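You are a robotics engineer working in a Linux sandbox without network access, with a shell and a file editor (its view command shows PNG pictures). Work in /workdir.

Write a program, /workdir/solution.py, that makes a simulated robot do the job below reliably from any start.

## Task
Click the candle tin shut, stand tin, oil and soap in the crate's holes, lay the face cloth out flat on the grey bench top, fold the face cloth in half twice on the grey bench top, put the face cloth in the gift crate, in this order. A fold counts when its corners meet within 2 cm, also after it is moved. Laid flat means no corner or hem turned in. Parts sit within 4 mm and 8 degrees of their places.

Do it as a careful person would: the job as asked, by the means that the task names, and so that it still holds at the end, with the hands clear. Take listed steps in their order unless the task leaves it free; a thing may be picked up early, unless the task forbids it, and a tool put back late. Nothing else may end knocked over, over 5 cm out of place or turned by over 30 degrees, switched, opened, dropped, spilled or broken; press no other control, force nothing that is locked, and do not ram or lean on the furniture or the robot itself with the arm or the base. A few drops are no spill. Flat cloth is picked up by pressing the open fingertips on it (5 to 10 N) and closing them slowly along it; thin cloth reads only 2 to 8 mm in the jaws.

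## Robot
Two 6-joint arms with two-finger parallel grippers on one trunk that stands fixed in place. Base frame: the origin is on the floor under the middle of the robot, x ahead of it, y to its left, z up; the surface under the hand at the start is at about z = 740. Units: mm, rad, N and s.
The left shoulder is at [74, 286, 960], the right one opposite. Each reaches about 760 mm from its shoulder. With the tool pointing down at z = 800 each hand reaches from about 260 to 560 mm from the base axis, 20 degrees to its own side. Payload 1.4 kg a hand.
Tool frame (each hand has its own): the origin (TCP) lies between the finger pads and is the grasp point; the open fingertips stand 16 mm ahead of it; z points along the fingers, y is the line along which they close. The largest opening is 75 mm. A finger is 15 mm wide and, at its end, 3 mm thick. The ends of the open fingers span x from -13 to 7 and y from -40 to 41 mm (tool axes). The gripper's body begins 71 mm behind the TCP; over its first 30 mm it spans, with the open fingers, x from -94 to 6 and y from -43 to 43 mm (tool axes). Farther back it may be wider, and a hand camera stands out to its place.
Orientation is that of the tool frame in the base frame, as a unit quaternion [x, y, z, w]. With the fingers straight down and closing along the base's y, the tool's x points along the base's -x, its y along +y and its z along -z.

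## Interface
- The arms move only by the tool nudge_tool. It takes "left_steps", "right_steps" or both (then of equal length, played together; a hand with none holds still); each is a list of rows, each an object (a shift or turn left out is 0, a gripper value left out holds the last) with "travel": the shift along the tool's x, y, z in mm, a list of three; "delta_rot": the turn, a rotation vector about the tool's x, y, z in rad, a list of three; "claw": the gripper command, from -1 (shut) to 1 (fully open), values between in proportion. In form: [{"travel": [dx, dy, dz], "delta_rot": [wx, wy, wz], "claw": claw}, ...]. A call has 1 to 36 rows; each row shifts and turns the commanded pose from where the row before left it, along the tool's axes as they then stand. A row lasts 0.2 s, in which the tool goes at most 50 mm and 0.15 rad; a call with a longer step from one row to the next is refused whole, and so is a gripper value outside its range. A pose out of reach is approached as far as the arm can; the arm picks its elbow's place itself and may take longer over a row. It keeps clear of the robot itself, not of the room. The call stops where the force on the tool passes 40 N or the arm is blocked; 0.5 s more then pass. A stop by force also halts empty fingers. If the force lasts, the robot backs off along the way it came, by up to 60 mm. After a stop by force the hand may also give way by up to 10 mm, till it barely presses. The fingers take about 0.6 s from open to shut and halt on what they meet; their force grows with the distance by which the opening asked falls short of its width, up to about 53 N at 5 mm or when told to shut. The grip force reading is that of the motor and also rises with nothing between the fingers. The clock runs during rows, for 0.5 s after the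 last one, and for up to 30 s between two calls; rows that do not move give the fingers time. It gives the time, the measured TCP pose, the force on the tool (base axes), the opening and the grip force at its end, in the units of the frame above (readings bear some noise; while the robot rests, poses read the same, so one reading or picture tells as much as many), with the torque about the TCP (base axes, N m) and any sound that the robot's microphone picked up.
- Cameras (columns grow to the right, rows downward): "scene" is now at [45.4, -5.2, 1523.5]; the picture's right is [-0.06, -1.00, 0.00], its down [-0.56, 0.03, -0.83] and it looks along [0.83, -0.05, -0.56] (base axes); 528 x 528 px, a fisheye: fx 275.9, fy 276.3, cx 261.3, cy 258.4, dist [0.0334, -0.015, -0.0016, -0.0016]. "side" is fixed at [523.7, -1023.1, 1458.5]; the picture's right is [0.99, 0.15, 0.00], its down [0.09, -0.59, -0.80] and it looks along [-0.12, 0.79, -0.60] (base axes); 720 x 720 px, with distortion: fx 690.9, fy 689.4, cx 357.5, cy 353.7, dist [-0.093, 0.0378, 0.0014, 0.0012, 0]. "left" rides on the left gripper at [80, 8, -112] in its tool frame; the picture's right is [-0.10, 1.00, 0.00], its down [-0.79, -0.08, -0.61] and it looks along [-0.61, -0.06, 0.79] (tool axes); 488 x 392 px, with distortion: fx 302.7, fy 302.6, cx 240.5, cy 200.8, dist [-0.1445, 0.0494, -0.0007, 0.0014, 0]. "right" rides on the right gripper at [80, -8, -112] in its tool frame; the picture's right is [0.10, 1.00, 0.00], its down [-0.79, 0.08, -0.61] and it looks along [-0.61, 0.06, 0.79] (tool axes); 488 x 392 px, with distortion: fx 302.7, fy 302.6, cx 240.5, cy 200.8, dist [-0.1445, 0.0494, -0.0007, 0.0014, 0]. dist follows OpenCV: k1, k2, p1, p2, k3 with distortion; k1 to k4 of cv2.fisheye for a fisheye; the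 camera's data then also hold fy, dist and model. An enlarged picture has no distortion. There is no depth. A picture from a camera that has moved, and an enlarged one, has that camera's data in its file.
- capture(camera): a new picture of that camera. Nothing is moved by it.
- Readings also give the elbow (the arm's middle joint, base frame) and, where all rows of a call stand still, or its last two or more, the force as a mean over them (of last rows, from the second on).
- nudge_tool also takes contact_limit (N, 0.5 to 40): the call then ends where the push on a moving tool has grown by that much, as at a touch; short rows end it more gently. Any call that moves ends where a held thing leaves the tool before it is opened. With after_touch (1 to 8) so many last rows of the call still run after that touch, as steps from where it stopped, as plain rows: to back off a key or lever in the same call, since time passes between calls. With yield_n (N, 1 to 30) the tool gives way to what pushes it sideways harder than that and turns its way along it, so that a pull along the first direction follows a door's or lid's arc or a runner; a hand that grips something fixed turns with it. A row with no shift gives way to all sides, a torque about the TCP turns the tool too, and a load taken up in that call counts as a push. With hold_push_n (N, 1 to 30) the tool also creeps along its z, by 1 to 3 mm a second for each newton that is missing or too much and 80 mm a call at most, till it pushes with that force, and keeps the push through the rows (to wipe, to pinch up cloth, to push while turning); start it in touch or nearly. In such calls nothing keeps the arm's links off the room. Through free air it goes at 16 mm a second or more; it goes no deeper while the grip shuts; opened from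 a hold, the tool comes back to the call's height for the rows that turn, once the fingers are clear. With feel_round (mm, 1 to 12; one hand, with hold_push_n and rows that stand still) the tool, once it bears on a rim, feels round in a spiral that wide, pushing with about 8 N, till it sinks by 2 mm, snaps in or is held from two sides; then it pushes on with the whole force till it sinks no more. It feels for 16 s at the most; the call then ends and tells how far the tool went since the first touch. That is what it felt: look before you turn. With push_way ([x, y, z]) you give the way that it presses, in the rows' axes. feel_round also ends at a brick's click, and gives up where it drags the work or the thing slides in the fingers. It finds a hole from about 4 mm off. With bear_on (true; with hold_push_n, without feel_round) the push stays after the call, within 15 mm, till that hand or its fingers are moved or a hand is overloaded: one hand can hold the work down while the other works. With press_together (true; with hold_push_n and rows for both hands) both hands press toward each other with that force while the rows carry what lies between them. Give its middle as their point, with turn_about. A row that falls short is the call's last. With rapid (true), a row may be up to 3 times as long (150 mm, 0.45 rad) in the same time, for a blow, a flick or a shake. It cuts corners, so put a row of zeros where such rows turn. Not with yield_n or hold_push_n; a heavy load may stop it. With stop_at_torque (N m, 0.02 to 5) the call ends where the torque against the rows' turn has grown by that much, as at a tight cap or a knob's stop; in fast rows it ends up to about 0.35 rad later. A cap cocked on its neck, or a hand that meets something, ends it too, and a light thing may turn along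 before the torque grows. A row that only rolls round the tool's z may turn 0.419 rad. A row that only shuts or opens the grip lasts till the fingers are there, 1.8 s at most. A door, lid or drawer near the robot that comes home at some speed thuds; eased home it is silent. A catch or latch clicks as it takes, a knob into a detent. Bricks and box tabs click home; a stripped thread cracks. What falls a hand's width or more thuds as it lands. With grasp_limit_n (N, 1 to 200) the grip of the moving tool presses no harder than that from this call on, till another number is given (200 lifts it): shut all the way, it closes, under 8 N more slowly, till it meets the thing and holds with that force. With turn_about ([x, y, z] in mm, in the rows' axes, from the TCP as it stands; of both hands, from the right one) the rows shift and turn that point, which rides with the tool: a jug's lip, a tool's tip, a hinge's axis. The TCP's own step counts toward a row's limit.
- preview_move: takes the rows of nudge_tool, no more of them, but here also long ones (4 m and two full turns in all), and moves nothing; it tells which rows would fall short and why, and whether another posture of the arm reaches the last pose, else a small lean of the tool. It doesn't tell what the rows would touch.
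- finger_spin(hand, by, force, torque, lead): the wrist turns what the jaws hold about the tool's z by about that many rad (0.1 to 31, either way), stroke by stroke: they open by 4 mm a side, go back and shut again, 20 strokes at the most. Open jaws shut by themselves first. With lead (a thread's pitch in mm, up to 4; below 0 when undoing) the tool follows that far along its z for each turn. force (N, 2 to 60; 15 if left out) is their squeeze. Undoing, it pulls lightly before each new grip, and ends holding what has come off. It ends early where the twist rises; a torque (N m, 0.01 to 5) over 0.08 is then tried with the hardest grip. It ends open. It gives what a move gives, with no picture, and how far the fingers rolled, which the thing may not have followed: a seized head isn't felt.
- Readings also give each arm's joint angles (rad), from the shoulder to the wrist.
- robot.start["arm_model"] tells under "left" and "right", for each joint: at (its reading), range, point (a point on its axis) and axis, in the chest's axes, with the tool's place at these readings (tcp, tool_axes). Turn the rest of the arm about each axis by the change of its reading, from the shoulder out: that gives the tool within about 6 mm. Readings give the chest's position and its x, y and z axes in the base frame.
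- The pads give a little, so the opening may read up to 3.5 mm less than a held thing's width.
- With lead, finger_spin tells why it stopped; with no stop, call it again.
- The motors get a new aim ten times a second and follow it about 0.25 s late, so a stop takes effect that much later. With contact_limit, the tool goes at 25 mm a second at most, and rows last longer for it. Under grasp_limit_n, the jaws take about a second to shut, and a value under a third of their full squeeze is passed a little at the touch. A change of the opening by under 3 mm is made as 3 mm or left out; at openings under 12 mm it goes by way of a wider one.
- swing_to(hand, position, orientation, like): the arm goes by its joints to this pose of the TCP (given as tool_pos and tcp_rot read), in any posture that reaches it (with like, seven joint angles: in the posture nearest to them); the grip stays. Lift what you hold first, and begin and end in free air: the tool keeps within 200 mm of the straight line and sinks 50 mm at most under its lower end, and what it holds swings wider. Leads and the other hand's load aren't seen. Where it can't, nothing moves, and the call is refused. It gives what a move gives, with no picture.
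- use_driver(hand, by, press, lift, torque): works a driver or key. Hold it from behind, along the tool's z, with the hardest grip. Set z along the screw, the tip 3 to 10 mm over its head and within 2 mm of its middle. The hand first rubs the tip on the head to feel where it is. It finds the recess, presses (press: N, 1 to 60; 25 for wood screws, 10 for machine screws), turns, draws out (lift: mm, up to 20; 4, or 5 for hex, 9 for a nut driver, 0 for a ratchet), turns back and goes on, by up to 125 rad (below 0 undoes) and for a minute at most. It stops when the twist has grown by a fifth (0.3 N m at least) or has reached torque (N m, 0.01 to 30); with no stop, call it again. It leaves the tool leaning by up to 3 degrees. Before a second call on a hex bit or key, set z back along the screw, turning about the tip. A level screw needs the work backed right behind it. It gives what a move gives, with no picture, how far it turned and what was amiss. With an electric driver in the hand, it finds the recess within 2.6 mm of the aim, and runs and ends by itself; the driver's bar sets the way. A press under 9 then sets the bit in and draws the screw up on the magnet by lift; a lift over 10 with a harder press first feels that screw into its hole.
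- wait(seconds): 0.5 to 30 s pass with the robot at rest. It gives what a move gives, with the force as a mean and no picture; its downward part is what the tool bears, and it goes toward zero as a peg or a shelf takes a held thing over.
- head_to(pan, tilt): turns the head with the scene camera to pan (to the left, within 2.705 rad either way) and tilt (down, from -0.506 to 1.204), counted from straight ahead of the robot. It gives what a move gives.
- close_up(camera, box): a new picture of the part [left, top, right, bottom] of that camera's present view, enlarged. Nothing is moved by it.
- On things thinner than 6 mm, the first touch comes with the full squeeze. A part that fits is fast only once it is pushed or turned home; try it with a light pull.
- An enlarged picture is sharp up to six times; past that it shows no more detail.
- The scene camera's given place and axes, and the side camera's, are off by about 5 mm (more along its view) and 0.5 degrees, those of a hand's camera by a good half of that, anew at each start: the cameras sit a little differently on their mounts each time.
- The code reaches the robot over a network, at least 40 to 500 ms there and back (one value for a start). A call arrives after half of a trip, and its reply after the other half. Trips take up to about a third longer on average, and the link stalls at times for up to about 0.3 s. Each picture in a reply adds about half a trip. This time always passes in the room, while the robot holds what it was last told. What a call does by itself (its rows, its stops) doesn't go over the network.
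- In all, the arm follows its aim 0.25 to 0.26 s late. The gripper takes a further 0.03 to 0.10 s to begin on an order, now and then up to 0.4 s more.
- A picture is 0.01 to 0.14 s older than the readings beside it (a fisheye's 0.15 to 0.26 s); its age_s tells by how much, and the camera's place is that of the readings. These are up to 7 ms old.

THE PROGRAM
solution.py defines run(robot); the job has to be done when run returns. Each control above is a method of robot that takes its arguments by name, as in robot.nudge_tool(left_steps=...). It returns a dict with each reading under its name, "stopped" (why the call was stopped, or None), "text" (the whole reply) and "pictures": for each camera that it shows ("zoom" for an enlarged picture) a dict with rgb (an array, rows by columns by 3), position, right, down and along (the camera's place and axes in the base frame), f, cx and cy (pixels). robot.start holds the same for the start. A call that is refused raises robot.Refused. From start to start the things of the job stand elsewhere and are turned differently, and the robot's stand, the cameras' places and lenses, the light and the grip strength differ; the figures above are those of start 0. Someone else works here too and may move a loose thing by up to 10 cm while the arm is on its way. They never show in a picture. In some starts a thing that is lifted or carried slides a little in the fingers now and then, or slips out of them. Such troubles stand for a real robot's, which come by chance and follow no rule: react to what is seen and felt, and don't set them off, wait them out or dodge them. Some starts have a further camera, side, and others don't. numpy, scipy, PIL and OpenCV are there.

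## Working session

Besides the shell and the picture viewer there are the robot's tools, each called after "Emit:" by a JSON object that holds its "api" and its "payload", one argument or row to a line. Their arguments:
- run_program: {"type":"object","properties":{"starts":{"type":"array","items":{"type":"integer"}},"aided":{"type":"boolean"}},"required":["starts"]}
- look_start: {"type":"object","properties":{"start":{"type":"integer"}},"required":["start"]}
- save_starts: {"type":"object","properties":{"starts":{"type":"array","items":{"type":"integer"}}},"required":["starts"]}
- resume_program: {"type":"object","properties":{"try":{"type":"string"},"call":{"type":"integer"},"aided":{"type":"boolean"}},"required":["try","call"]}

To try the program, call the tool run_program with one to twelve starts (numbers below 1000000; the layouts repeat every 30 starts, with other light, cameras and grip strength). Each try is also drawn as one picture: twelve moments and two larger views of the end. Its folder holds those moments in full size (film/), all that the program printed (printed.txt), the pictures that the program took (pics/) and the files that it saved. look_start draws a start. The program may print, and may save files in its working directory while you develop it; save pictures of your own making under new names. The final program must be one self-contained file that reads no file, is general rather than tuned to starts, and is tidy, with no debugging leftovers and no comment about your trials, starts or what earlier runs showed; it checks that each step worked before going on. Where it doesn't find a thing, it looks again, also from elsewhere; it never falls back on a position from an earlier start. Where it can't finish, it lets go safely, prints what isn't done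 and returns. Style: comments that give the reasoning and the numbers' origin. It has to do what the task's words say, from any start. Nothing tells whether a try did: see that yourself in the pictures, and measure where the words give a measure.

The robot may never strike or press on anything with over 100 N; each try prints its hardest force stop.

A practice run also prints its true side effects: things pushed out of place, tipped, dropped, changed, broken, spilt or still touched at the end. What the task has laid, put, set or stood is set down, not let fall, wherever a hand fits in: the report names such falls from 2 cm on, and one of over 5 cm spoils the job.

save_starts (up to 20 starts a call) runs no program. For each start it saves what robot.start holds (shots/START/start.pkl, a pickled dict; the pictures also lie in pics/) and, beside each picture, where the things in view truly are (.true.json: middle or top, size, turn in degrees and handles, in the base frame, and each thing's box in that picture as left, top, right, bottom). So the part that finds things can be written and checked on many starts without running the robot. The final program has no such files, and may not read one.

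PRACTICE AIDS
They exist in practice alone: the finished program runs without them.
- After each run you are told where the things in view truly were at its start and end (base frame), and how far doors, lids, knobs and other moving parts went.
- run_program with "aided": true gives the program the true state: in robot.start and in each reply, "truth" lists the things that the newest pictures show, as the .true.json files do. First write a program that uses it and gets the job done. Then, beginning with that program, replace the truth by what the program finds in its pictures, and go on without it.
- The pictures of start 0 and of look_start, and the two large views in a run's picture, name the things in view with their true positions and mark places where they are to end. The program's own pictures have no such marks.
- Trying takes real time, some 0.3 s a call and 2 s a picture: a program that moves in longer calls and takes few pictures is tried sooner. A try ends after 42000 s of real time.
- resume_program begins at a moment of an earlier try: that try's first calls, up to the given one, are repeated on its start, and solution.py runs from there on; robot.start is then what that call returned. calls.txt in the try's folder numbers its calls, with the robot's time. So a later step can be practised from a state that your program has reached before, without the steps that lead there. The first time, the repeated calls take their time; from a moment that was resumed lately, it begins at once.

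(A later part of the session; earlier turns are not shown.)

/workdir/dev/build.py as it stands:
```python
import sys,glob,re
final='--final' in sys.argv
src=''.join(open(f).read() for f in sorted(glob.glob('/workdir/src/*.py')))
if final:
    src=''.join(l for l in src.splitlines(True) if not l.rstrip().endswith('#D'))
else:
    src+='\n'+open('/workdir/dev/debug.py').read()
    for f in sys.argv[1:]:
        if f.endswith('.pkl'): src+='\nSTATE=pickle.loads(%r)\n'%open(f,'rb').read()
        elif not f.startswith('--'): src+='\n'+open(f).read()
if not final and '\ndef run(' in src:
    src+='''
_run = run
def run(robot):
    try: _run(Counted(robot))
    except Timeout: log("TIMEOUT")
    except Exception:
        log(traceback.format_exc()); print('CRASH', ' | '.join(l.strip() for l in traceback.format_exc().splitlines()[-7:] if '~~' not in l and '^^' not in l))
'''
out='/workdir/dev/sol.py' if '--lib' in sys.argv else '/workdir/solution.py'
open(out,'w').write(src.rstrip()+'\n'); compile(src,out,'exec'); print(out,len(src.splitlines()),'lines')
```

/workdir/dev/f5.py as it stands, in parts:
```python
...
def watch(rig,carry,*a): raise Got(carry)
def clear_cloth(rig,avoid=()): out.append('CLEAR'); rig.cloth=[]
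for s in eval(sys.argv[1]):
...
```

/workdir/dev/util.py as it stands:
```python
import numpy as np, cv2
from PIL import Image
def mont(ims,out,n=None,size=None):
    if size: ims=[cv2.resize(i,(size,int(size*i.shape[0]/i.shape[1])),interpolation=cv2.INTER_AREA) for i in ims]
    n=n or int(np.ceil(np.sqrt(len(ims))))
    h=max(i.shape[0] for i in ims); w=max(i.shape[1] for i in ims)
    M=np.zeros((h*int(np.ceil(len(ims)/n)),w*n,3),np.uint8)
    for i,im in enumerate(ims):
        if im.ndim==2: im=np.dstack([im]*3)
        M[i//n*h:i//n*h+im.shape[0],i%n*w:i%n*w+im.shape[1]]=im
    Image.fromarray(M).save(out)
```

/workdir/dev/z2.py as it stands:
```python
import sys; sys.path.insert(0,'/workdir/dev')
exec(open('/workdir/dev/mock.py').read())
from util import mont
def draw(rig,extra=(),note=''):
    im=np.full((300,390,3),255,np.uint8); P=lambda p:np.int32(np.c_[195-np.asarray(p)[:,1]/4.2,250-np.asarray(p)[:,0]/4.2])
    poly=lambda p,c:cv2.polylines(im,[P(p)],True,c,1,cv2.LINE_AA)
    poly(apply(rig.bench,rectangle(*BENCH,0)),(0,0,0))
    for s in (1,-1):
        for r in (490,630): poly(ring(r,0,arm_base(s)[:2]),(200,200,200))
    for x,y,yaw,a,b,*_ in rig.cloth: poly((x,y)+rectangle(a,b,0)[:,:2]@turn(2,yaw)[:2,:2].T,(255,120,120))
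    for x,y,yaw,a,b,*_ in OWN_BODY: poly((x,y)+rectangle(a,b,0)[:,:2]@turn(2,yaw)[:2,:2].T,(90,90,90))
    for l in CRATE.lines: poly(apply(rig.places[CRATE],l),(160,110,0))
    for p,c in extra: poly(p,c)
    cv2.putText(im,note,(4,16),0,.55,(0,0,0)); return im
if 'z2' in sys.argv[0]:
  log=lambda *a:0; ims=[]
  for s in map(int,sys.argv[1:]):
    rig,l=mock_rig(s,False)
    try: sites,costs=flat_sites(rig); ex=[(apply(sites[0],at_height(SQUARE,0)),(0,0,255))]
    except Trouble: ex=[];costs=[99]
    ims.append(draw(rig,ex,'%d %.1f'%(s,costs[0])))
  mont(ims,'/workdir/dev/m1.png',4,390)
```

```bash
cd /workdir; sed -i "s/def clear_cloth(rig,avoid=()): out.append('CLEAR'); rig.cloth=\[\]/def clear_cloth(rig,avoid=()): out.append('CLEAR'); rig.cloth=[]; return True/" dev/f5.py; python3 dev/build.py --lib; (timeout 550 python3 dev/f5.py "range(15)" > /tmp/f5a.txt 2>&1 &  timeout 550 python3 dev/f5.py "range(15,30)" > /tmp/f5b.txt 2>&1; wait); cat /tmp/f5a.txt /tmp/f5b.txt | cut -c1-260
```

```text
/workdir/dev/sol.py 3067 lines
0 SLIDE r [-131, -16] -1 | max tilt 24 | room 1.1 | flat [482, 77] -2 1.1 | f1 drag 105 l90/0 r90/0 0.00 | f2 l90/14 0.10 | st r90/14 0.11 | sq 27 r-0 | back r [131, 16] 1 | fetch r0/29 0.46 14 s
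1 SLIDE r [-48, 29] -34 | max tilt 24 | room 1.4 | flat [482, 77] -2 1.1 | f1 drag 105 l90/0 r90/0 0.00 | f2 l90/14 0.10 | st r90/0 0.29 | sq 27 r-0 | back r [54, -13] 36 | fetch r90/29 0.28 11 s
2 max tilt 24 | room 4.2 | SLIDE r [-86, -88] 9 | flat [401, 138] -4 0.8 | f1 drag 0 l90/0 r90/14 0.10 | f2 l90/0 0.00 | st r90/29 0.33 | sq 27 r-0 | back r [86, 88] -9 | fetch r90/29 0.30 10 s
3 max tilt 0 | room 0.4 | flat [408, 91] -6 0.2 | f1 drag 30 l90/0 r90/0 0.00 | f2 l90/0 0.00 | st r90/14 0.14 | sq 27 r-0 | fetch r-90/14 0.27 8 s
4 max tilt 24 | room 0.5 | flat [432, 59] -1 0.5 | f1 drag 55 l90/0 r90/0 0.00 | f2 l90/14 0.10 | st r90/14 0.18 | sq 27 r-0 | fetch r180/14 0.18 7 s
5 max tilt 0 | room 0.2 | flat [404, 75] -8 0.2 | f1 drag 25 l90/0 r90/0 0.00 | f2 l90/14 0.10 | st r90/29 0.21 | sq 27 r23 | fetch r-90/14 0.25 6 s
6 max tilt 24 | room 0.2 | flat [404, 75] -8 0.2 | f1 drag 25 l90/0 r90/0 0.00 | f2 l90/14 0.10 | st r90/14 0.15 | sq 27 r-0 | fetch r0/0 0.14 6 s
7 max tilt 24 | room 0.2 | flat [404, 75] -8 0.2 | f1 drag 25 l90/0 r90/0 0.00 | f2 l90/14 0.10 | st r90/14 0.11 | sq 29 r-0 | fetch r-90/0 0.29 6 s
8 max tilt 31 | room inf | SLIDE r [-57, -117] -24 | flat [409, 190] 16 2.4 | f1 drag 26 l-90/14 r90/0 0.47 | f2 l90/0 0.00 | st r90/40 0.34 | sq 29 r40 | back r [57, 117] 24 | fetch r-90/29 0.40 7 s
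9 SLIDE r [-158, 28] 36 | max tilt 31 | room 1.1 | flat [482, 77] -2 1.1 | f1 drag 105 l90/0 r90/0 0.00 | f2 l90/14 0.10 | st r90/14 0.13 | sq 29 r-0 | back r [153, -27] -35 | fetch r0/29 0.37 7 s
10 max tilt 0 | room 0.4 | flat [404, 75] -8 0.2 | f1 drag 25 l90/0 r90/0 0.00 | f2 l90/14 0.10 | st r90/14 0.20 | sq 27 r23 | fetch r90/0 0.27 6 s
11 SLIDE r [-81, 5] -2 | max tilt 31 | room 0.5 | flat [432, 59] -1 0.5 | f1 drag 55 l90/0 r90/0 0.00 | f2 l90/14 0.10 | st r90/14 0.12 | sq 27 r-0 | back r [81, -5] 2 | fetch r-90/0 0.30 8 s
12 max tilt 17 | room inf | SLIDE r [-133, -41] -22 | flat [509, 184] 4 2.6 | f1 drag 130 l90/0 r90/29 0.20 | f2 l90/0 0.00 | st r90/29 0.32 | sq 27 r11 | back r [133, 41] 22 | fetch r-90/40 0.63 6 s
13 max tilt 24 | room 7.2 | SLIDE r [-77, -58] 30 | flat [482, 77] -2 1.1 | f1 drag 105 l90/0 r90/0 0.00 | f2 l90/14 0.10 | st r90/14 0.18 | sq 27 r-0 | back r [77, 58] -30 | fetch r90/29 0.29 7 s
14 SLIDE r [-43, -7] 0 | max tilt 24 | room 0.2 | flat [404, 75] -8 0.2 | f1 drag 25 l90/0 r90/0 0.00 | f2 l90/14 0.10 | st r90/14 0.13 | sq 29 r-0 | back r [43, 7] -0 | fetch r-90/0 0.23 8 s
15 max tilt 31 | room 1.2 | flat [414, 70] -8 0.2 | f1 drag 35 l90/0 r90/0 0.00 | f2 l90/14 0.10 | st r90/14 0.34 | sq 27 r-0 | fetch r90/14 0.23 8 s
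16 max tilt 31 | room 0.4 | flat [404, 75] -8 0.2 | f1 drag 25 l90/0 r90/0 0.00 | f2 l90/14 0.10 | st r90/14 0.15 | sq 29 r-0 | fetch r-90/0 0.28 9 s
17 max tilt 17 | room 4.9 | SLIDE r [-92, 9] 3 | flat [432, 59] -1 0.5 | f1 drag 55 l90/0 r90/0 0.00 | f2 l90/14 0.10 | st r90/14 0.13 | sq 27 r-0 | back r [83, -8] -3 | fetch r-90/14 0.25 10 s
18 max tilt 53 | room inf | SLIDE l [-94, -131] 11 | flat [409, 190] 16 2.5 | f1 drag 26 l-90/0 r90/29 0.36 | f2 l90/0 0.00 | SLIDE r [-37, 37] -0 | st r90/29 0.47 | sq 27 r40 | back l [130, 94] -10 | fetch l90/40 0.36 12 s
19 max tilt 53 | room inf | CLEAR | SLIDE l [-217, 222] -2 | flat [522, 173] -40 3.4 | f1 drag 65 l90/29 r90/14 0.30 | f2 l90/29 0.20 | st l90/0 0.02 | sq 27 l-0 | back l [217, -222] 2 | fetch l90/0 0.20 7 s
20 max tilt 9 | room 2.5 | flat [432, 59] -1 0.5 | f1 drag 55 l90/0 r90/0 0.00 | f2 l90/14 0.10 | st r90/29 0.24 | sq 27 r23 | fetch r-90/29 0.33 8 s
21 max tilt 9 | room 5.7 | SLIDE r [-92, 44] 1 | flat [482, 77] -2 1.1 | f1 drag 105 l90/0 r90/0 0.00 | f2 l90/14 0.10 | st r90/14 0.15 | sq 27 r23 | back r [92, -44] -1 | fetch r-90/29 0.35 9 s
22 SLIDE r [-57, 20] 2 | max tilt 24 | room 0.2 | flat [414, 70] -8 0.2 | f1 drag 35 l90/0 r90/0 0.00 | f2 l90/14 0.10 | st r90/14 0.13 | sq 29 r-0 | back r [57, -20] -2 | fetch r-90/0 0.24 11 s
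23 max tilt 24 | room 3.3 | SLIDE r [-60, 12] 1 | flat [432, 59] -1 0.5 | f1 drag 55 l90/0 r90/0 0.00 | f2 l90/14 0.10 | st r90/14 0.16 | sq 27 r-0 | back r [60, -12] -1 | fetch r180/0 0.33 8 s
24 SLIDE l [-244, 167] -4 | max tilt 31 | room inf | SLIDE r [148, -285] 46 | SLIDE r [-36, -40] -24 | flat [419, 167] 11 2.2 | f1 drag 39 l90/0 r90/29 0.20 | f2 l90/0 0.00 | st r90/29 0.29 | sq 27 r-0 | back r [132, 158] -18 | fetch r90/29 0.37 12 s
25 SLIDE r [-102, 7] -25 | max tilt 24 | room 1.1 | flat [482, 77] -2 1.1 | f1 drag 105 l90/0 r90/0 0.00 | f2 l90/14 0.10 | st r90/14 0.13 | sq 27 r-0 | back r [102, -7] 25 | fetch r90/29 0.40 7 s
26 max tilt 24 | room 7.8 | SLIDE r [-146, -26] 2 | flat [482, 77] -2 1.1 | f1 drag 105 l90/0 r90/0 0.00 | f2 l90/14 0.10 | st r90/14 0.13 | sq 27 r-0 | back r [142, 26] -2 | fetch r-90/40 0.32 6 s
27 SLIDE l [-260, 276] 7 | max tilt 31 | room inf | SLIDE l [165, -380] -6 | SLIDE r [-44, -61] 31 | flat [407, 159] 13 1.7 | f1 drag 27 l-90/0 r90/29 0.20 | f2 l90/0 0.00 | st r90/29 0.29 | sq 27 r-0 | back r [139, 165] -32 | fetch r90/29 0.35 10 s
28 max tilt 0 | room 0.3 | flat [406, 83] 3 0.2 | f1 drag 28 l90/0 r90/0 0.00 | f2 l90/14 0.10 | st r90/14 0.17 | sq 27 r-0 | fetch r0/0 0.16 5 s
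29 SLIDE r [-81, 5] -2 | max tilt 24 | room 0.2 | flat [414, 70] -8 0.2 | f1 drag 35 l90/0 r90/0 0.00 | f2 l90/14 0.10 | st r90/14 0.11 | sq 27 r-0 | back r [81, -5] 2 | fetch r0/0 0.28 7 s
```

```bash
cd /workdir; cat src/50_placing.py
```

```text
# -------------------------------------------------- moving the small things
# How high on each thing the fingertips reach. On the tin and the bottle they stay above the
# crate's rim when these stand in their holes, and on the soap above the block.
GRIP_HEIGHT = {LID: 2.5, OPEN_TIN: 20.0, TIN: 38.0, OIL: 36.0, SOAP: 20.5}
TILTS = np.array([0, 0.15, 0.3, 0.42, 0.54, 0.65, 0.75, 0.84, 0.92, 1.0])
SQUEEZE = 45.0                      # holds against a push of about 22 N
IN_HAND = np.array([3, 3, 3, 0.02, 0.03, 0.03])     # how a thing may shift in the fingers

# The arm, its TCP's pose in the thing's frame as it takes it and as it sets it down, and the target.
Transfer = namedtuple("Transfer", "arm take give target cost")


def grips_on(thing, askew=False):
    """TCP poses in a thing's frame, by tilt and azimuth, with the lowest part of the fingertips on
    its axis. A cube that is taken askew turns its faces to the jaws as they shut."""
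    azimuths = np.arange(4) * np.pi / 2 if thing.square and not askew else np.arange(24) * np.pi / 12
    R = tool(azimuths, TILTS[:, None])
    edge = np.minimum(TILTS / 0.7, 0.7)[:, None, None]
    return pose(UP * (GRIP_HEIGHT[thing] + 6 * (1 - edge) * abs(R[..., 2:, 0])) - FINGERTIP * R[..., 2] - 6 * edge * R[..., 0], R)


def backed(T, by, up=0.0):
    """A hand's pose drawn back along its fingers, and raised."""
    return shifted(T, up * UP - by * T[..., :3, 2])


def hovering(T, thing):
    """The pose from which a hand looks at a thing before it takes it at T."""
    return backed(T, thing.height - GRIP_HEIGHT[thing] + 32, 12)


def aim_at(thing, T, askew):
    """The pose to aim for in taking a thing at T, and the opening. One that lies on its side may
    roll, and the pads have to reach down past its middle."""
    lying = lean_of(T) > 0.6
    return shifted(T, -8 * lying * UP), min(2 * thing.radius * (1 + 0.35 * askew) + 15 + 12 * lying, WIDE_OPEN)


def grip_costs(rig, arm, T, opening, but):
    """What it costs to have a hand at the poses T, and a little above and behind; infinite where
    the arm doesn't reach or touches something."""
    slack = np.minimum(arm.slack(T), np.minimum(arm.slack(backed(T, 0, 35)), arm.slack(backed(T, 55, 25))))
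    cost, within = np.full(slack.shape, np.inf), slack > 0.04
    if within.any():
        hand, T = hand_spheres(arm.side, opening), T[within]
        solids = rig.things(but) + rig.cloth + [rig.wall()]
        room = np.min([rig.room(arm, T, opening, rig.other(arm).rest, solids),
                       gap(moved_spheres(backed(T, 30, 8), hand), solids),
                       arm.leeway(backed(T, 0, 10)), arm.leeway(backed(T, 50, 12)),
                       gap(moved_spheres(T, hand[hand[:, 2] < -20]), rig.furniture()) - 2], 0)
        cost[within] = np.where(room > 1.5, np.maximum(10 - room, 0) / 20 + 1.5 * np.maximum(0.3 - slack[within], 0), np.inf)
    return cost


def plan_transfer(rig, thing, targets, costs=(0.0,), start=None, askew=False, most_tilt=1.0):
    """The cheapest Transfer of a thing, from its place or from `start`, to one of the targets, or
    None. An upright hand is the stiffest, so tilt costs."""
    takes, gives, plans = grips_on(thing, askew), grips_on(thing), []
    start, opening = aim_at(thing, rig.places[thing] if start is None else start, askew)
    for arm in rig.arms:
        taking = grip_costs(rig, arm, start @ takes, opening, [thing])
        taking += np.where(abs((start @ takes)[..., 2, 1]) < 0.1, 0, np.inf)        # the jaws stay level
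        if askew:
            taking += np.array([0, 0.1, 0.4, np.inf, 0.4, 0.1] * 4)
        for target, extra in zip(targets, costs) if np.isfinite(taking.min()) else ():
            giving = grip_costs(rig, arm, target @ gives, 2 * thing.radius + 7, [thing] + [OPEN_TIN] * (thing is LID))
            total = np.where(TILTS <= most_tilt, TILTS, np.inf) + taking.min(1) + giving.min(1) + extra
            k = np.argmin(total)
            plans.append(Transfer(arm, takes[k, np.argmin(taking[k])], gives[k, np.argmin(giving[k])], target, total[k]))
    return min([plan for plan in plans if np.isfinite(plan.cost)], key=lambda plan: plan.cost, default=None)


def plan_turn(rig, thing, targets, costs):
    """A thing that lies on its side can only be stood up from its top end. This is a Transfer that
    lays it down again at one of the targets, across the arm's reach, where that end is to be had."""
    place, opening = aim_at(thing, rig.places[thing], False)
    middle, yaw = apply(place, thing.middle), bearing(place[:3, 2])
    lying = inv(standing(middle, yaw)) @ rig.places[thing]
    laid = np.array([target @ pose(0 * UP, turn(2, way)) @ lying for target in targets for way in (-1.6, 1.6)])
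    plans = []
    for arm, flip, tilt in product(rig.arms, (0, np.pi), (0, 0.35, 0.7)):
        R = tool(yaw + flip, tilt)
        grip = inv(place) @ pose(middle - FINGERTIP * R[:, 2] + 4 * tilt * UP, R)
        first, *last = grip_costs(rig, arm, np.concatenate([place[None], laid]) @ grip, opening, [thing])
        plans += [Transfer(arm, grip, grip, T, cost) for T, cost in zip(laid, tilt + first + np.repeat(costs, 2) + last)]
    plans = sorted([plan for plan in plans if np.isfinite(plan.cost)], key=lambda plan: plan.cost)
    return next((plan for plan in plans[:20] if plan_transfer(rig, thing, targets, costs, plan.target)), None)


def plan_move(rig, thing, towards, avoid=()):
    """A Transfer of a thing to a free spot of the bench, in the head's sight and near a point. It
    is kept from the edges, in case it topples."""
    grid = np.stack(np.meshgrid(*[np.arange(50 - half, half - 45, 25) for half in BENCH]), -1).reshape(-1, 2)
    spots = apply(rig.bench, at_height(grid, 10))
    room = distance(spots, rig.things(but=[thing]) + rig.cloth + list(avoid)) - thing.radius
    costs = norm(spots[:, :2] - towards[:2]) / 300 + np.maximum(60 - room, 0) / 50
    costs += np.maximum(100 - (BENCH - abs(grid)).min(-1), 0) / 150
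    costs += np.maximum(np.min([norm((spots - arm_base(side))[:, :2]) for side in (1, -1)], 0) - 450, 0) / 150
    best = [k for k in np.argsort(costs) if room[k] > 22 and distance(spots[k] + 120 * UP, OWN_BODY) > 90][:60:6]
    targets = [standing(spots[k], bearing(spots[k] - arm_base(np.sign(spots[k, 1]) or 1))) for k in best]
    plan = plan_transfer(rig, thing, targets, costs[best])
    if plan is None and thing.square:
        return plan_transfer(rig, thing, targets, costs[best], askew=True)
    if plan is None and lean_of(rig.places[thing]) > 0.6:
        return plan_turn(rig, thing, targets, costs[best])
    return plan


def settle(rig, arm, T, **options):
    """Goes to a pose, and then takes out what the soft joints have left."""
    return rig.move({arm: T}, 20, **options) or norm((T - arm.T)[:3, 3]) > 0.4 and rig.move({arm: T})


def take(rig, thing, plan):
    """Looks at a thing from just above, grips it and lifts it."""
    arm, width, known = plan.arm, 2 * thing.radius, rig.places[thing]
    rig.travel({arm: hovering(known @ plan.take, thing), rig.other(arm): rig.other(arm).rest}, WIDE_OPEN)
    fit = locate(rig, rig.hand_close_view(arm, apply(known, thing.middle), 75), thing, [known], 20, 4, 0.42)
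    if fit is None or norm((fit.T - known)[:3, 3]) > 16:
        del rig.places[thing]
        raise Trouble(f"the {thing.name} is not where it was")
    rig.places[thing] = fit.T if thing.square or lean_of(known) > 0.6 else pose(fit.T[:3, 3], known[:3, :3])
    T, opening = aim_at(thing, rig.places[thing], thing.square)
    rig.move({arm: backed(T @ plan.take, thing.height - GRIP_HEIGHT[thing] + 8, 3)}, 20, opening)
    if settle(rig, arm, T @ plan.take, contact_limit=8):
        rig.move({arm: hovering(T @ plan.take, thing)}, 20)
        raise Trouble(f"the fingers met something on their way to the {thing.name}")
    rig.still([arm], [-1, None], grasp_limit_n=SQUEEZE)
    log("gripped", thing.name, arm.opening, "off", (inv(arm.T) @ T @ plan.take)[:3, 3], arm.force)  #D
    if abs(arm.opening + 1.5 - width) > 4:
        release(rig, arm, thing)
        raise Trouble(f"the {thing.name} is not squarely in the fingers")
    # The jaws centre it, and its own turn no longer matters: it counts as held the way it is to be set down.
    arm.held, arm.grip = thing, inv(arm.T) @ rig.places.pop(thing) @ plan.take @ inv(plan.give)
    arm.grip[1, 3] = 0.0
    arm.grip[:3, :3] = plan.give[:3, :3].T
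    rig.move({arm: [backed(arm.T, 0, 10), backed(arm.T, 15, 35)]}, 15)
    check_hold(rig, arm)


def release(rig, arm, thing):
    """Opens the fingers just clear of a thing and draws them back."""
    arm.held = None
    rig.still([arm], [claw_for(max(arm.opening + 1.5, 2 * thing.radius) + 7), None], grasp_limit_n=200)
    T = arm.T
    if rig.move({arm: [backed(T, 12, 8), hovering(T, thing)]}, 15):
        rig.move({arm: backed(T, 12, thing.height + 15)}, 15)


def check_hold(rig, arm):
    """Measures how the thing sits in the fingers, where it may have slid or swung."""
    thing, T = arm.held, arm.T @ arm.grip
    if arm.opening < 2 * thing.radius - 6:
        raise Trouble(f"the {thing.name} slipped out of the fingers")
    view = rig.hand_close_view(arm, apply(T, thing.middle), 62)
    if thing is LID and OPEN_TIN in rig.places:     # copper before copper shows no outline
        view.screens += [apply(rig.places[OPEN_TIN], 1.15 * hull) for hull in OPEN_TIN.hulls]
    evidence, spread = evidence_for(rig, view, thing), IN_HAND * (1, 1, 1, 1, 1, thing.square)
    fit = max([fit_edges(view, thing, T, spread, (), None, 2.5), fit_edges(view, thing, T, spread, (), evidence, 13),
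               fit_edges(view, thing, T, spread * (3, 1, 3, 1, 5, 1), (), evidence, 20)],
              key=lambda fit: fit.share - 0.015 * norm((fit.T - T)[:3, 3]) - lean_of(inv(T) @ fit.T))
    log("hold", thing.name, fit.share, "shift", (fit.T - T)[:3, 3], "lean", np.degrees(lean_of(fit.T)), np.sqrt(np.diag(fit.covariance))[:3])  #D
    if fit.share > 0.35:
        arm.grip = inv(arm.T) @ fit.T


def sight_base(rig, arm, base, spot, guess=np.eye(4)):
    """Measures the crate or the open tin from close by. Gives the small move from where it is known
    to be to where this hand sees it, for which `guess` is a first try, and how well that fits."""
    known, others = rig.places[base], rig.things(but=[base]) + rig.cloth * (arm.held is None)
    view = rig.hand_close_view(arm, spot, 130 if base is CRATE else 60)
    view.screens += arm.held.bodies(arm.T @ arm.grip) if arm.held else []
    if base is CRATE:
        fit = max([fit_edges(view, base, snap_edges(view, base, guess @ known, others, reach), PLACED, others, None, 4)
                   for reach in (5, 10, 20)], key=lambda fit: fit.share - 0.01 * norm((fit.T - guess @ known)[:3, 3]))
    else:
        fit = locate(rig, view, base, [known], 14, 3)
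    if fit is None:
        return guess, 0.0
    seen = fit.T if base is CRATE else pose(fit.T[:3, 3], known[:3, :3])
    log("seat", base.name, fit.share, "shift", apply(seen @ inv(known), spot) - spot, np.degrees([yaw_of(fit.T) - yaw_of(known), lean_of(fit.T)]))  #D
    return seen @ inv(known), fit.share


def leading(T, push):
    """The aim at which a hand stays at T while it pushes straight down with so many newtons. Its
    wrist is soft, so a tilted hand would else shove the work away along its fingers."""
    lead = 2.3 * push * T[..., 2:3, 2] * T[..., :3, 2] * (1, 1, 0)
    return pose(T[..., :3, 3] + lead, rotmat(np.cross(lead, UP) / 240) @ T[..., :3, :3])


def push_down(rig, arm, push, rows, before=0.0):
    """Lowers a hand till it pushes with a force, or changes its push from what it was before."""
    T = arm.T
    track = between(T, leading(T, push - before), 4)[np.minimum(np.arange(rows), 3)]
    rig.play({arm: track}, hold_push_n=push, push_way=downward([arm]))
    log("pushed", push, (arm.T - T)[:3, 3], arm.force, rig.heard)  #D


def set_down(rig, arm, target):
    """Sets the held thing on the bench and lets go. One that lies may roll, and is looked for again."""
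    thing = arm.held
    rig.travel({arm: backed(target @ inv(arm.grip), 10, 30)})
    check_hold(rig, arm)
    rig.move({arm: backed(target @ inv(arm.grip), 0, 9)}, 10, contact_limit=12)
    push_down(rig, arm, 2.0, 7)
    if lean_of(target) < 0.6:
        rig.places[thing] = standing((arm.T @ arm.grip)[:2, 3], yaw_of(arm.T @ arm.grip))
    release(rig, arm, thing)


def give_up_hold(rig, arm, back):
    """After trouble: puts what the hand still holds back at the place that it came from."""
    if arm.held and arm.opening > 2 * arm.held.radius - 6:
        rig.move({arm: backed(arm.T, 10, 25)}, 12)
        set_down(rig, arm, back)
    elif arm.held:
        arm.held = None
        rig.still([arm], [1, None], grasp_limit_n=200)


def carry_to(rig, thing, plan, deliver):
    """Takes a thing and has `deliver` set it down; if that fails it is put back, wholly on the bench."""
    inside = np.r_[BENCH - thing.radius - 6, 0]
    spot = apply(rig.bench, np.clip(apply(inv(rig.bench), rig.places[thing][:3, 3]), -inside, inside))
    back = standing(spot[:2], yaw_of(rig.places[thing] @ plan.take @ inv(plan.give)))
    log("transfer", thing.name, plan.arm.name, fmt(rig.places[thing] @ plan.take), "->", fmt(plan.target @ plan.give), plan.cost)  #D
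    try:
        take(rig, thing, plan)
        deliver(rig, plan.arm, plan.target)
    finally:
        give_up_hold(rig, plan.arm, plan.target if deliver is set_down else back)


def move_thing(rig, thing, towards, avoid=()):
    """Moves a thing nearer to a point; or, if no hand gets at it, one of its neighbours away from it."""
    place = rig.places[thing]
    gaps = {other: norm((T - place)[:2, 3]) for other, T in rig.places.items() if other is not CRATE and not is_seated(rig, other)}
    for other in sorted(gaps, key=gaps.get):
        around = [solid(place, z=(-10, 100), radius=125)] * (other is not thing)
        plan = gaps[other] < 140 and plan_move(rig, other, towards, list(avoid) + around)
        if plan:
            return carry_to(rig, other, plan, set_down)
    raise NoWay(f"no hand can move the {thing.name}")


def entries(rig, arm, target, mouth):
    """Ways into a seat whose mouth lies so far above the target, the easiest first. Its play is
    under 1 mm, less than the arm's error. So the thing is tipped, and its low edge is let down 4 mm
    clear of the rim, swept against it, righted, and eased off it again. The soft wrist takes up
    what the sweep goes too far. The arm errs most along its reach, so that is the way to sweep."""
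    thing, ways = arm.held, []
    slant, outward = np.sqrt(2) if thing.square else 1.0, bearing(target[:3, 3] - arm_base(arm.side))
    reach, tip = slant * thing.radius, 0.21 if thing is OIL else 0.16
    corners = yaw_of(target) + np.pi / 4 + np.arange(4) * np.pi / 2
    for angle in corners if thing.square else outward + np.arange(8) * np.pi / 4:
        low = at_height(heading(angle), 0)
        sweep = -low if thing is LID else low       # a lid goes round its neck
        keys = [(-4 * slant, 4, tip), (8, 4, tip), (6, 4, 0), (-5, 4, 0), (0, 4, 0), (-4, -6, tip), (0, -8, tip)]
        way = np.array([pose(target[:3, 3] + reach * low + out * sweep + (mouth + up) * UP, rotmat(lean * np.cross(UP, low)))
                        @ pose(-reach * low, target[:3, :3]) @ inv(arm.grip) for out, up, lean in keys])
        hand = moved_spheres(way, hand_spheres(arm.side, arm.opening))
        room = min(gap(hand, rig.things(but=[OPEN_TIN]) + rig.furniture()).min(), arm.leeway(way).min() + 2, 6)
        ease = min(room / 6, arm.slack(way).min() / 0.12)
        if ease > 0:
            ways.append((ease + 0.3 * np.cos(2 * (angle - outward)) + 0.05 * sweep[:2] @ heading(outward), way[:5]))
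    ways.sort(key=lambda pair: -pair[0])
    return [way for _, way in ways[:4]] or [backed(target @ inv(arm.grip), 0, mouth + 4)[None].repeat(5, 0)]


def put_in(rig, arm, base, target, mouth):
    """Sets the held thing into its seat on the crate or the open tin. Both are measured in the same
    hand's pictures, so that the arm's errors drop out. The joints have some play, so a correction
    is checked by another look. Gives the target as seen."""
    spot = target[:3, 3] if base is CRATE else apply(rig.places[base], base.middle)
    for attempt in range(4):
        over = backed(target @ inv(arm.grip), 45, mouth + 10)
        if attempt:
            rig.move({arm: [backed(arm.T, 0, 24), over]}, 15)
        else:
            rig.travel({arm: over})
        check_hold(rig, arm)
        shift, share = sight_base(rig, arm, base, spot)
        if share < 0.45:
            raise Trouble(f"the {base.name} is not where it was")
        seen = shift @ target
        ways = entries(rig, arm, seen, mouth)
        way = ways[attempt % len(ways)]
        rig.move({arm: [backed(way[0], 4, 14), way[0]]}, 12)
        for _ in range(3 * (base is CRATE)):
            better, fit = sight_base(rig, arm, base, spot, shift)
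            if fit < min(share - 0.08, 0.72):       # from so near, too little of the crate may show
                break
            way, seen = better @ target @ inv(seen) @ way, better @ target
            aside = at_height(heading(bearing(way[0, :3, 3] - arm_base(arm.side)) + np.pi / 2), 0)
            miss = (way[0] - arm.T)[:3, 3] @ aside
            log("  aim", (way[0] - arm.T)[:3, 3], miss)  #D
            if abs(miss) < 1.3:
                break
            rig.move({arm: shifted(arm.T, miss * aside)})
        way = leading(shifted(way, UP * (arm.T - way[0])[2, 3]), 3.0)
        keys = [arm.T, *way[[0, 0, 1, 2, 3, 4, 4]]]
        track = np.concatenate([between(A, B, n) for A, B, n in zip(keys, keys[1:], (1, 4, 7, 5, 8, 3, 3))])
        rig.play({arm: track}, hold_push_n=3.0, push_way=downward([arm]))
        log("entered", arm.held.name, len(ways), np.degrees(tool_angles(way[0, :3, :3]) - tool_angles(way[-1, :3, :3])), (arm.T @ arm.grip - seen)[:3, 3], np.degrees(lean_of(arm.T @ arm.grip)), arm.force)  #D
        if (arm.T @ arm.grip - seen)[2, 3] < 7:
            return seen
    raise Trouble(f"the {arm.held.name} did not go into its place")


def insert(rig, arm, target):
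    """Stands the held thing in its hole, and looks that it is there."""
    thing = arm.held
    seen = put_in(rig, arm, CRATE, target, CRATE.BLOCK_TOP - CRATE.FLOOR)
    seen = shifted(seen, (arm.T @ arm.grip - seen)[:3, 3] * (1, 1, 0))      # the sweep may have dragged the crate
    release(rig, arm, thing)
    view, others = rig.hand_close_view(arm, apply(seen, thing.middle), 62), rig.things(but=[CRATE])
    others += CRATE.solids(seen @ inv(target) @ rig.places[CRATE])
    fit = max([fit_edges(view, thing, seen, PLACED / 2, others, evidence, window)
               for evidence, window in ((None, 4), (evidence_for(rig, view, thing), 13))], key=lambda fit: fit.share)
    log("seated", thing.name, fit.share, (fit.T - seen)[:3, 3], np.degrees(lean_of(fit.T)))  #D
    if fit.share < 0.3 or norm((fit.T - seen)[:3, 3]) > 11:
        raise Trouble(f"the {thing.name} is not seen standing in its hole")
    rig.places[thing] = target


def push_home(rig, arm, before, pushes):
    """Pushes with one force after the other till a click is heard, and takes the push off again."""
    for push in pushes:
        if "snap" not in rig.heard:
            push_down(rig, arm, push, 10, before)
            before = push
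    push_down(rig, arm, 1.0, 7, before)
    return "snap" in rig.heard


def put_lid_on(rig, arm, target):
    """Sets the held lid on the tin, and pushes it home as hard as the fingers hold it."""
    rig.heard = ""
    put_in(rig, arm, OPEN_TIN, target, OPEN_TIN.height - LID_SEAT)
    rig.lid_on, rig.tin_shut = True, push_home(rig, arm, 3.0, (11, 19))
    rig.places[TIN] = rig.places.pop(OPEN_TIN)
    release(rig, arm, LID)


def press_lid(rig):
    """Presses the middle of the lid with the shut fingers, harder and harder, till it clicks."""
    known, presses = rig.places[TIN], shifted(grips_on(LID), UP * (TIN.height - GRIP_HEIGHT[LID]))
    costs = np.array([grip_costs(rig, arm, known @ presses, WIDE_OPEN, [TIN]) + TILTS[:, None] for arm in rig.arms])
    if not np.isfinite(costs.min()):
        raise NoWay("no hand can press on the lid")
    k, tilt, azimuth = np.unravel_index(np.argmin(costs), costs.shape)
    arm, press = rig.arms[k], presses[tilt, azimuth]
    rig.travel({arm: backed(known @ press, 25, 12), rig.other(arm): rig.other(arm).rest}, WIDE_OPEN)
    fit = locate(rig, rig.hand_close_view(arm, apply(known, TIN.middle), 75), TIN, [known], 20, 4)
    if fit is None:
        del rig.places[TIN]
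        raise Trouble("the tin is not where it was")
    T = pose(fit.T[:3, 3], known[:3, :3]) @ press
    rig.move({arm: backed(T, 0, 12)}, 20, 0.0, rest=2)
    push_down(rig, arm, 4.0, 8)
    rig.tin_shut = push_home(rig, arm, 4.0, (19, 25, 30))
    rig.move({arm: [backed(T, 0, 14), backed(T, 25, 16)]}, 15)
    if not rig.tin_shut:
        raise Trouble("the lid did not click")
```

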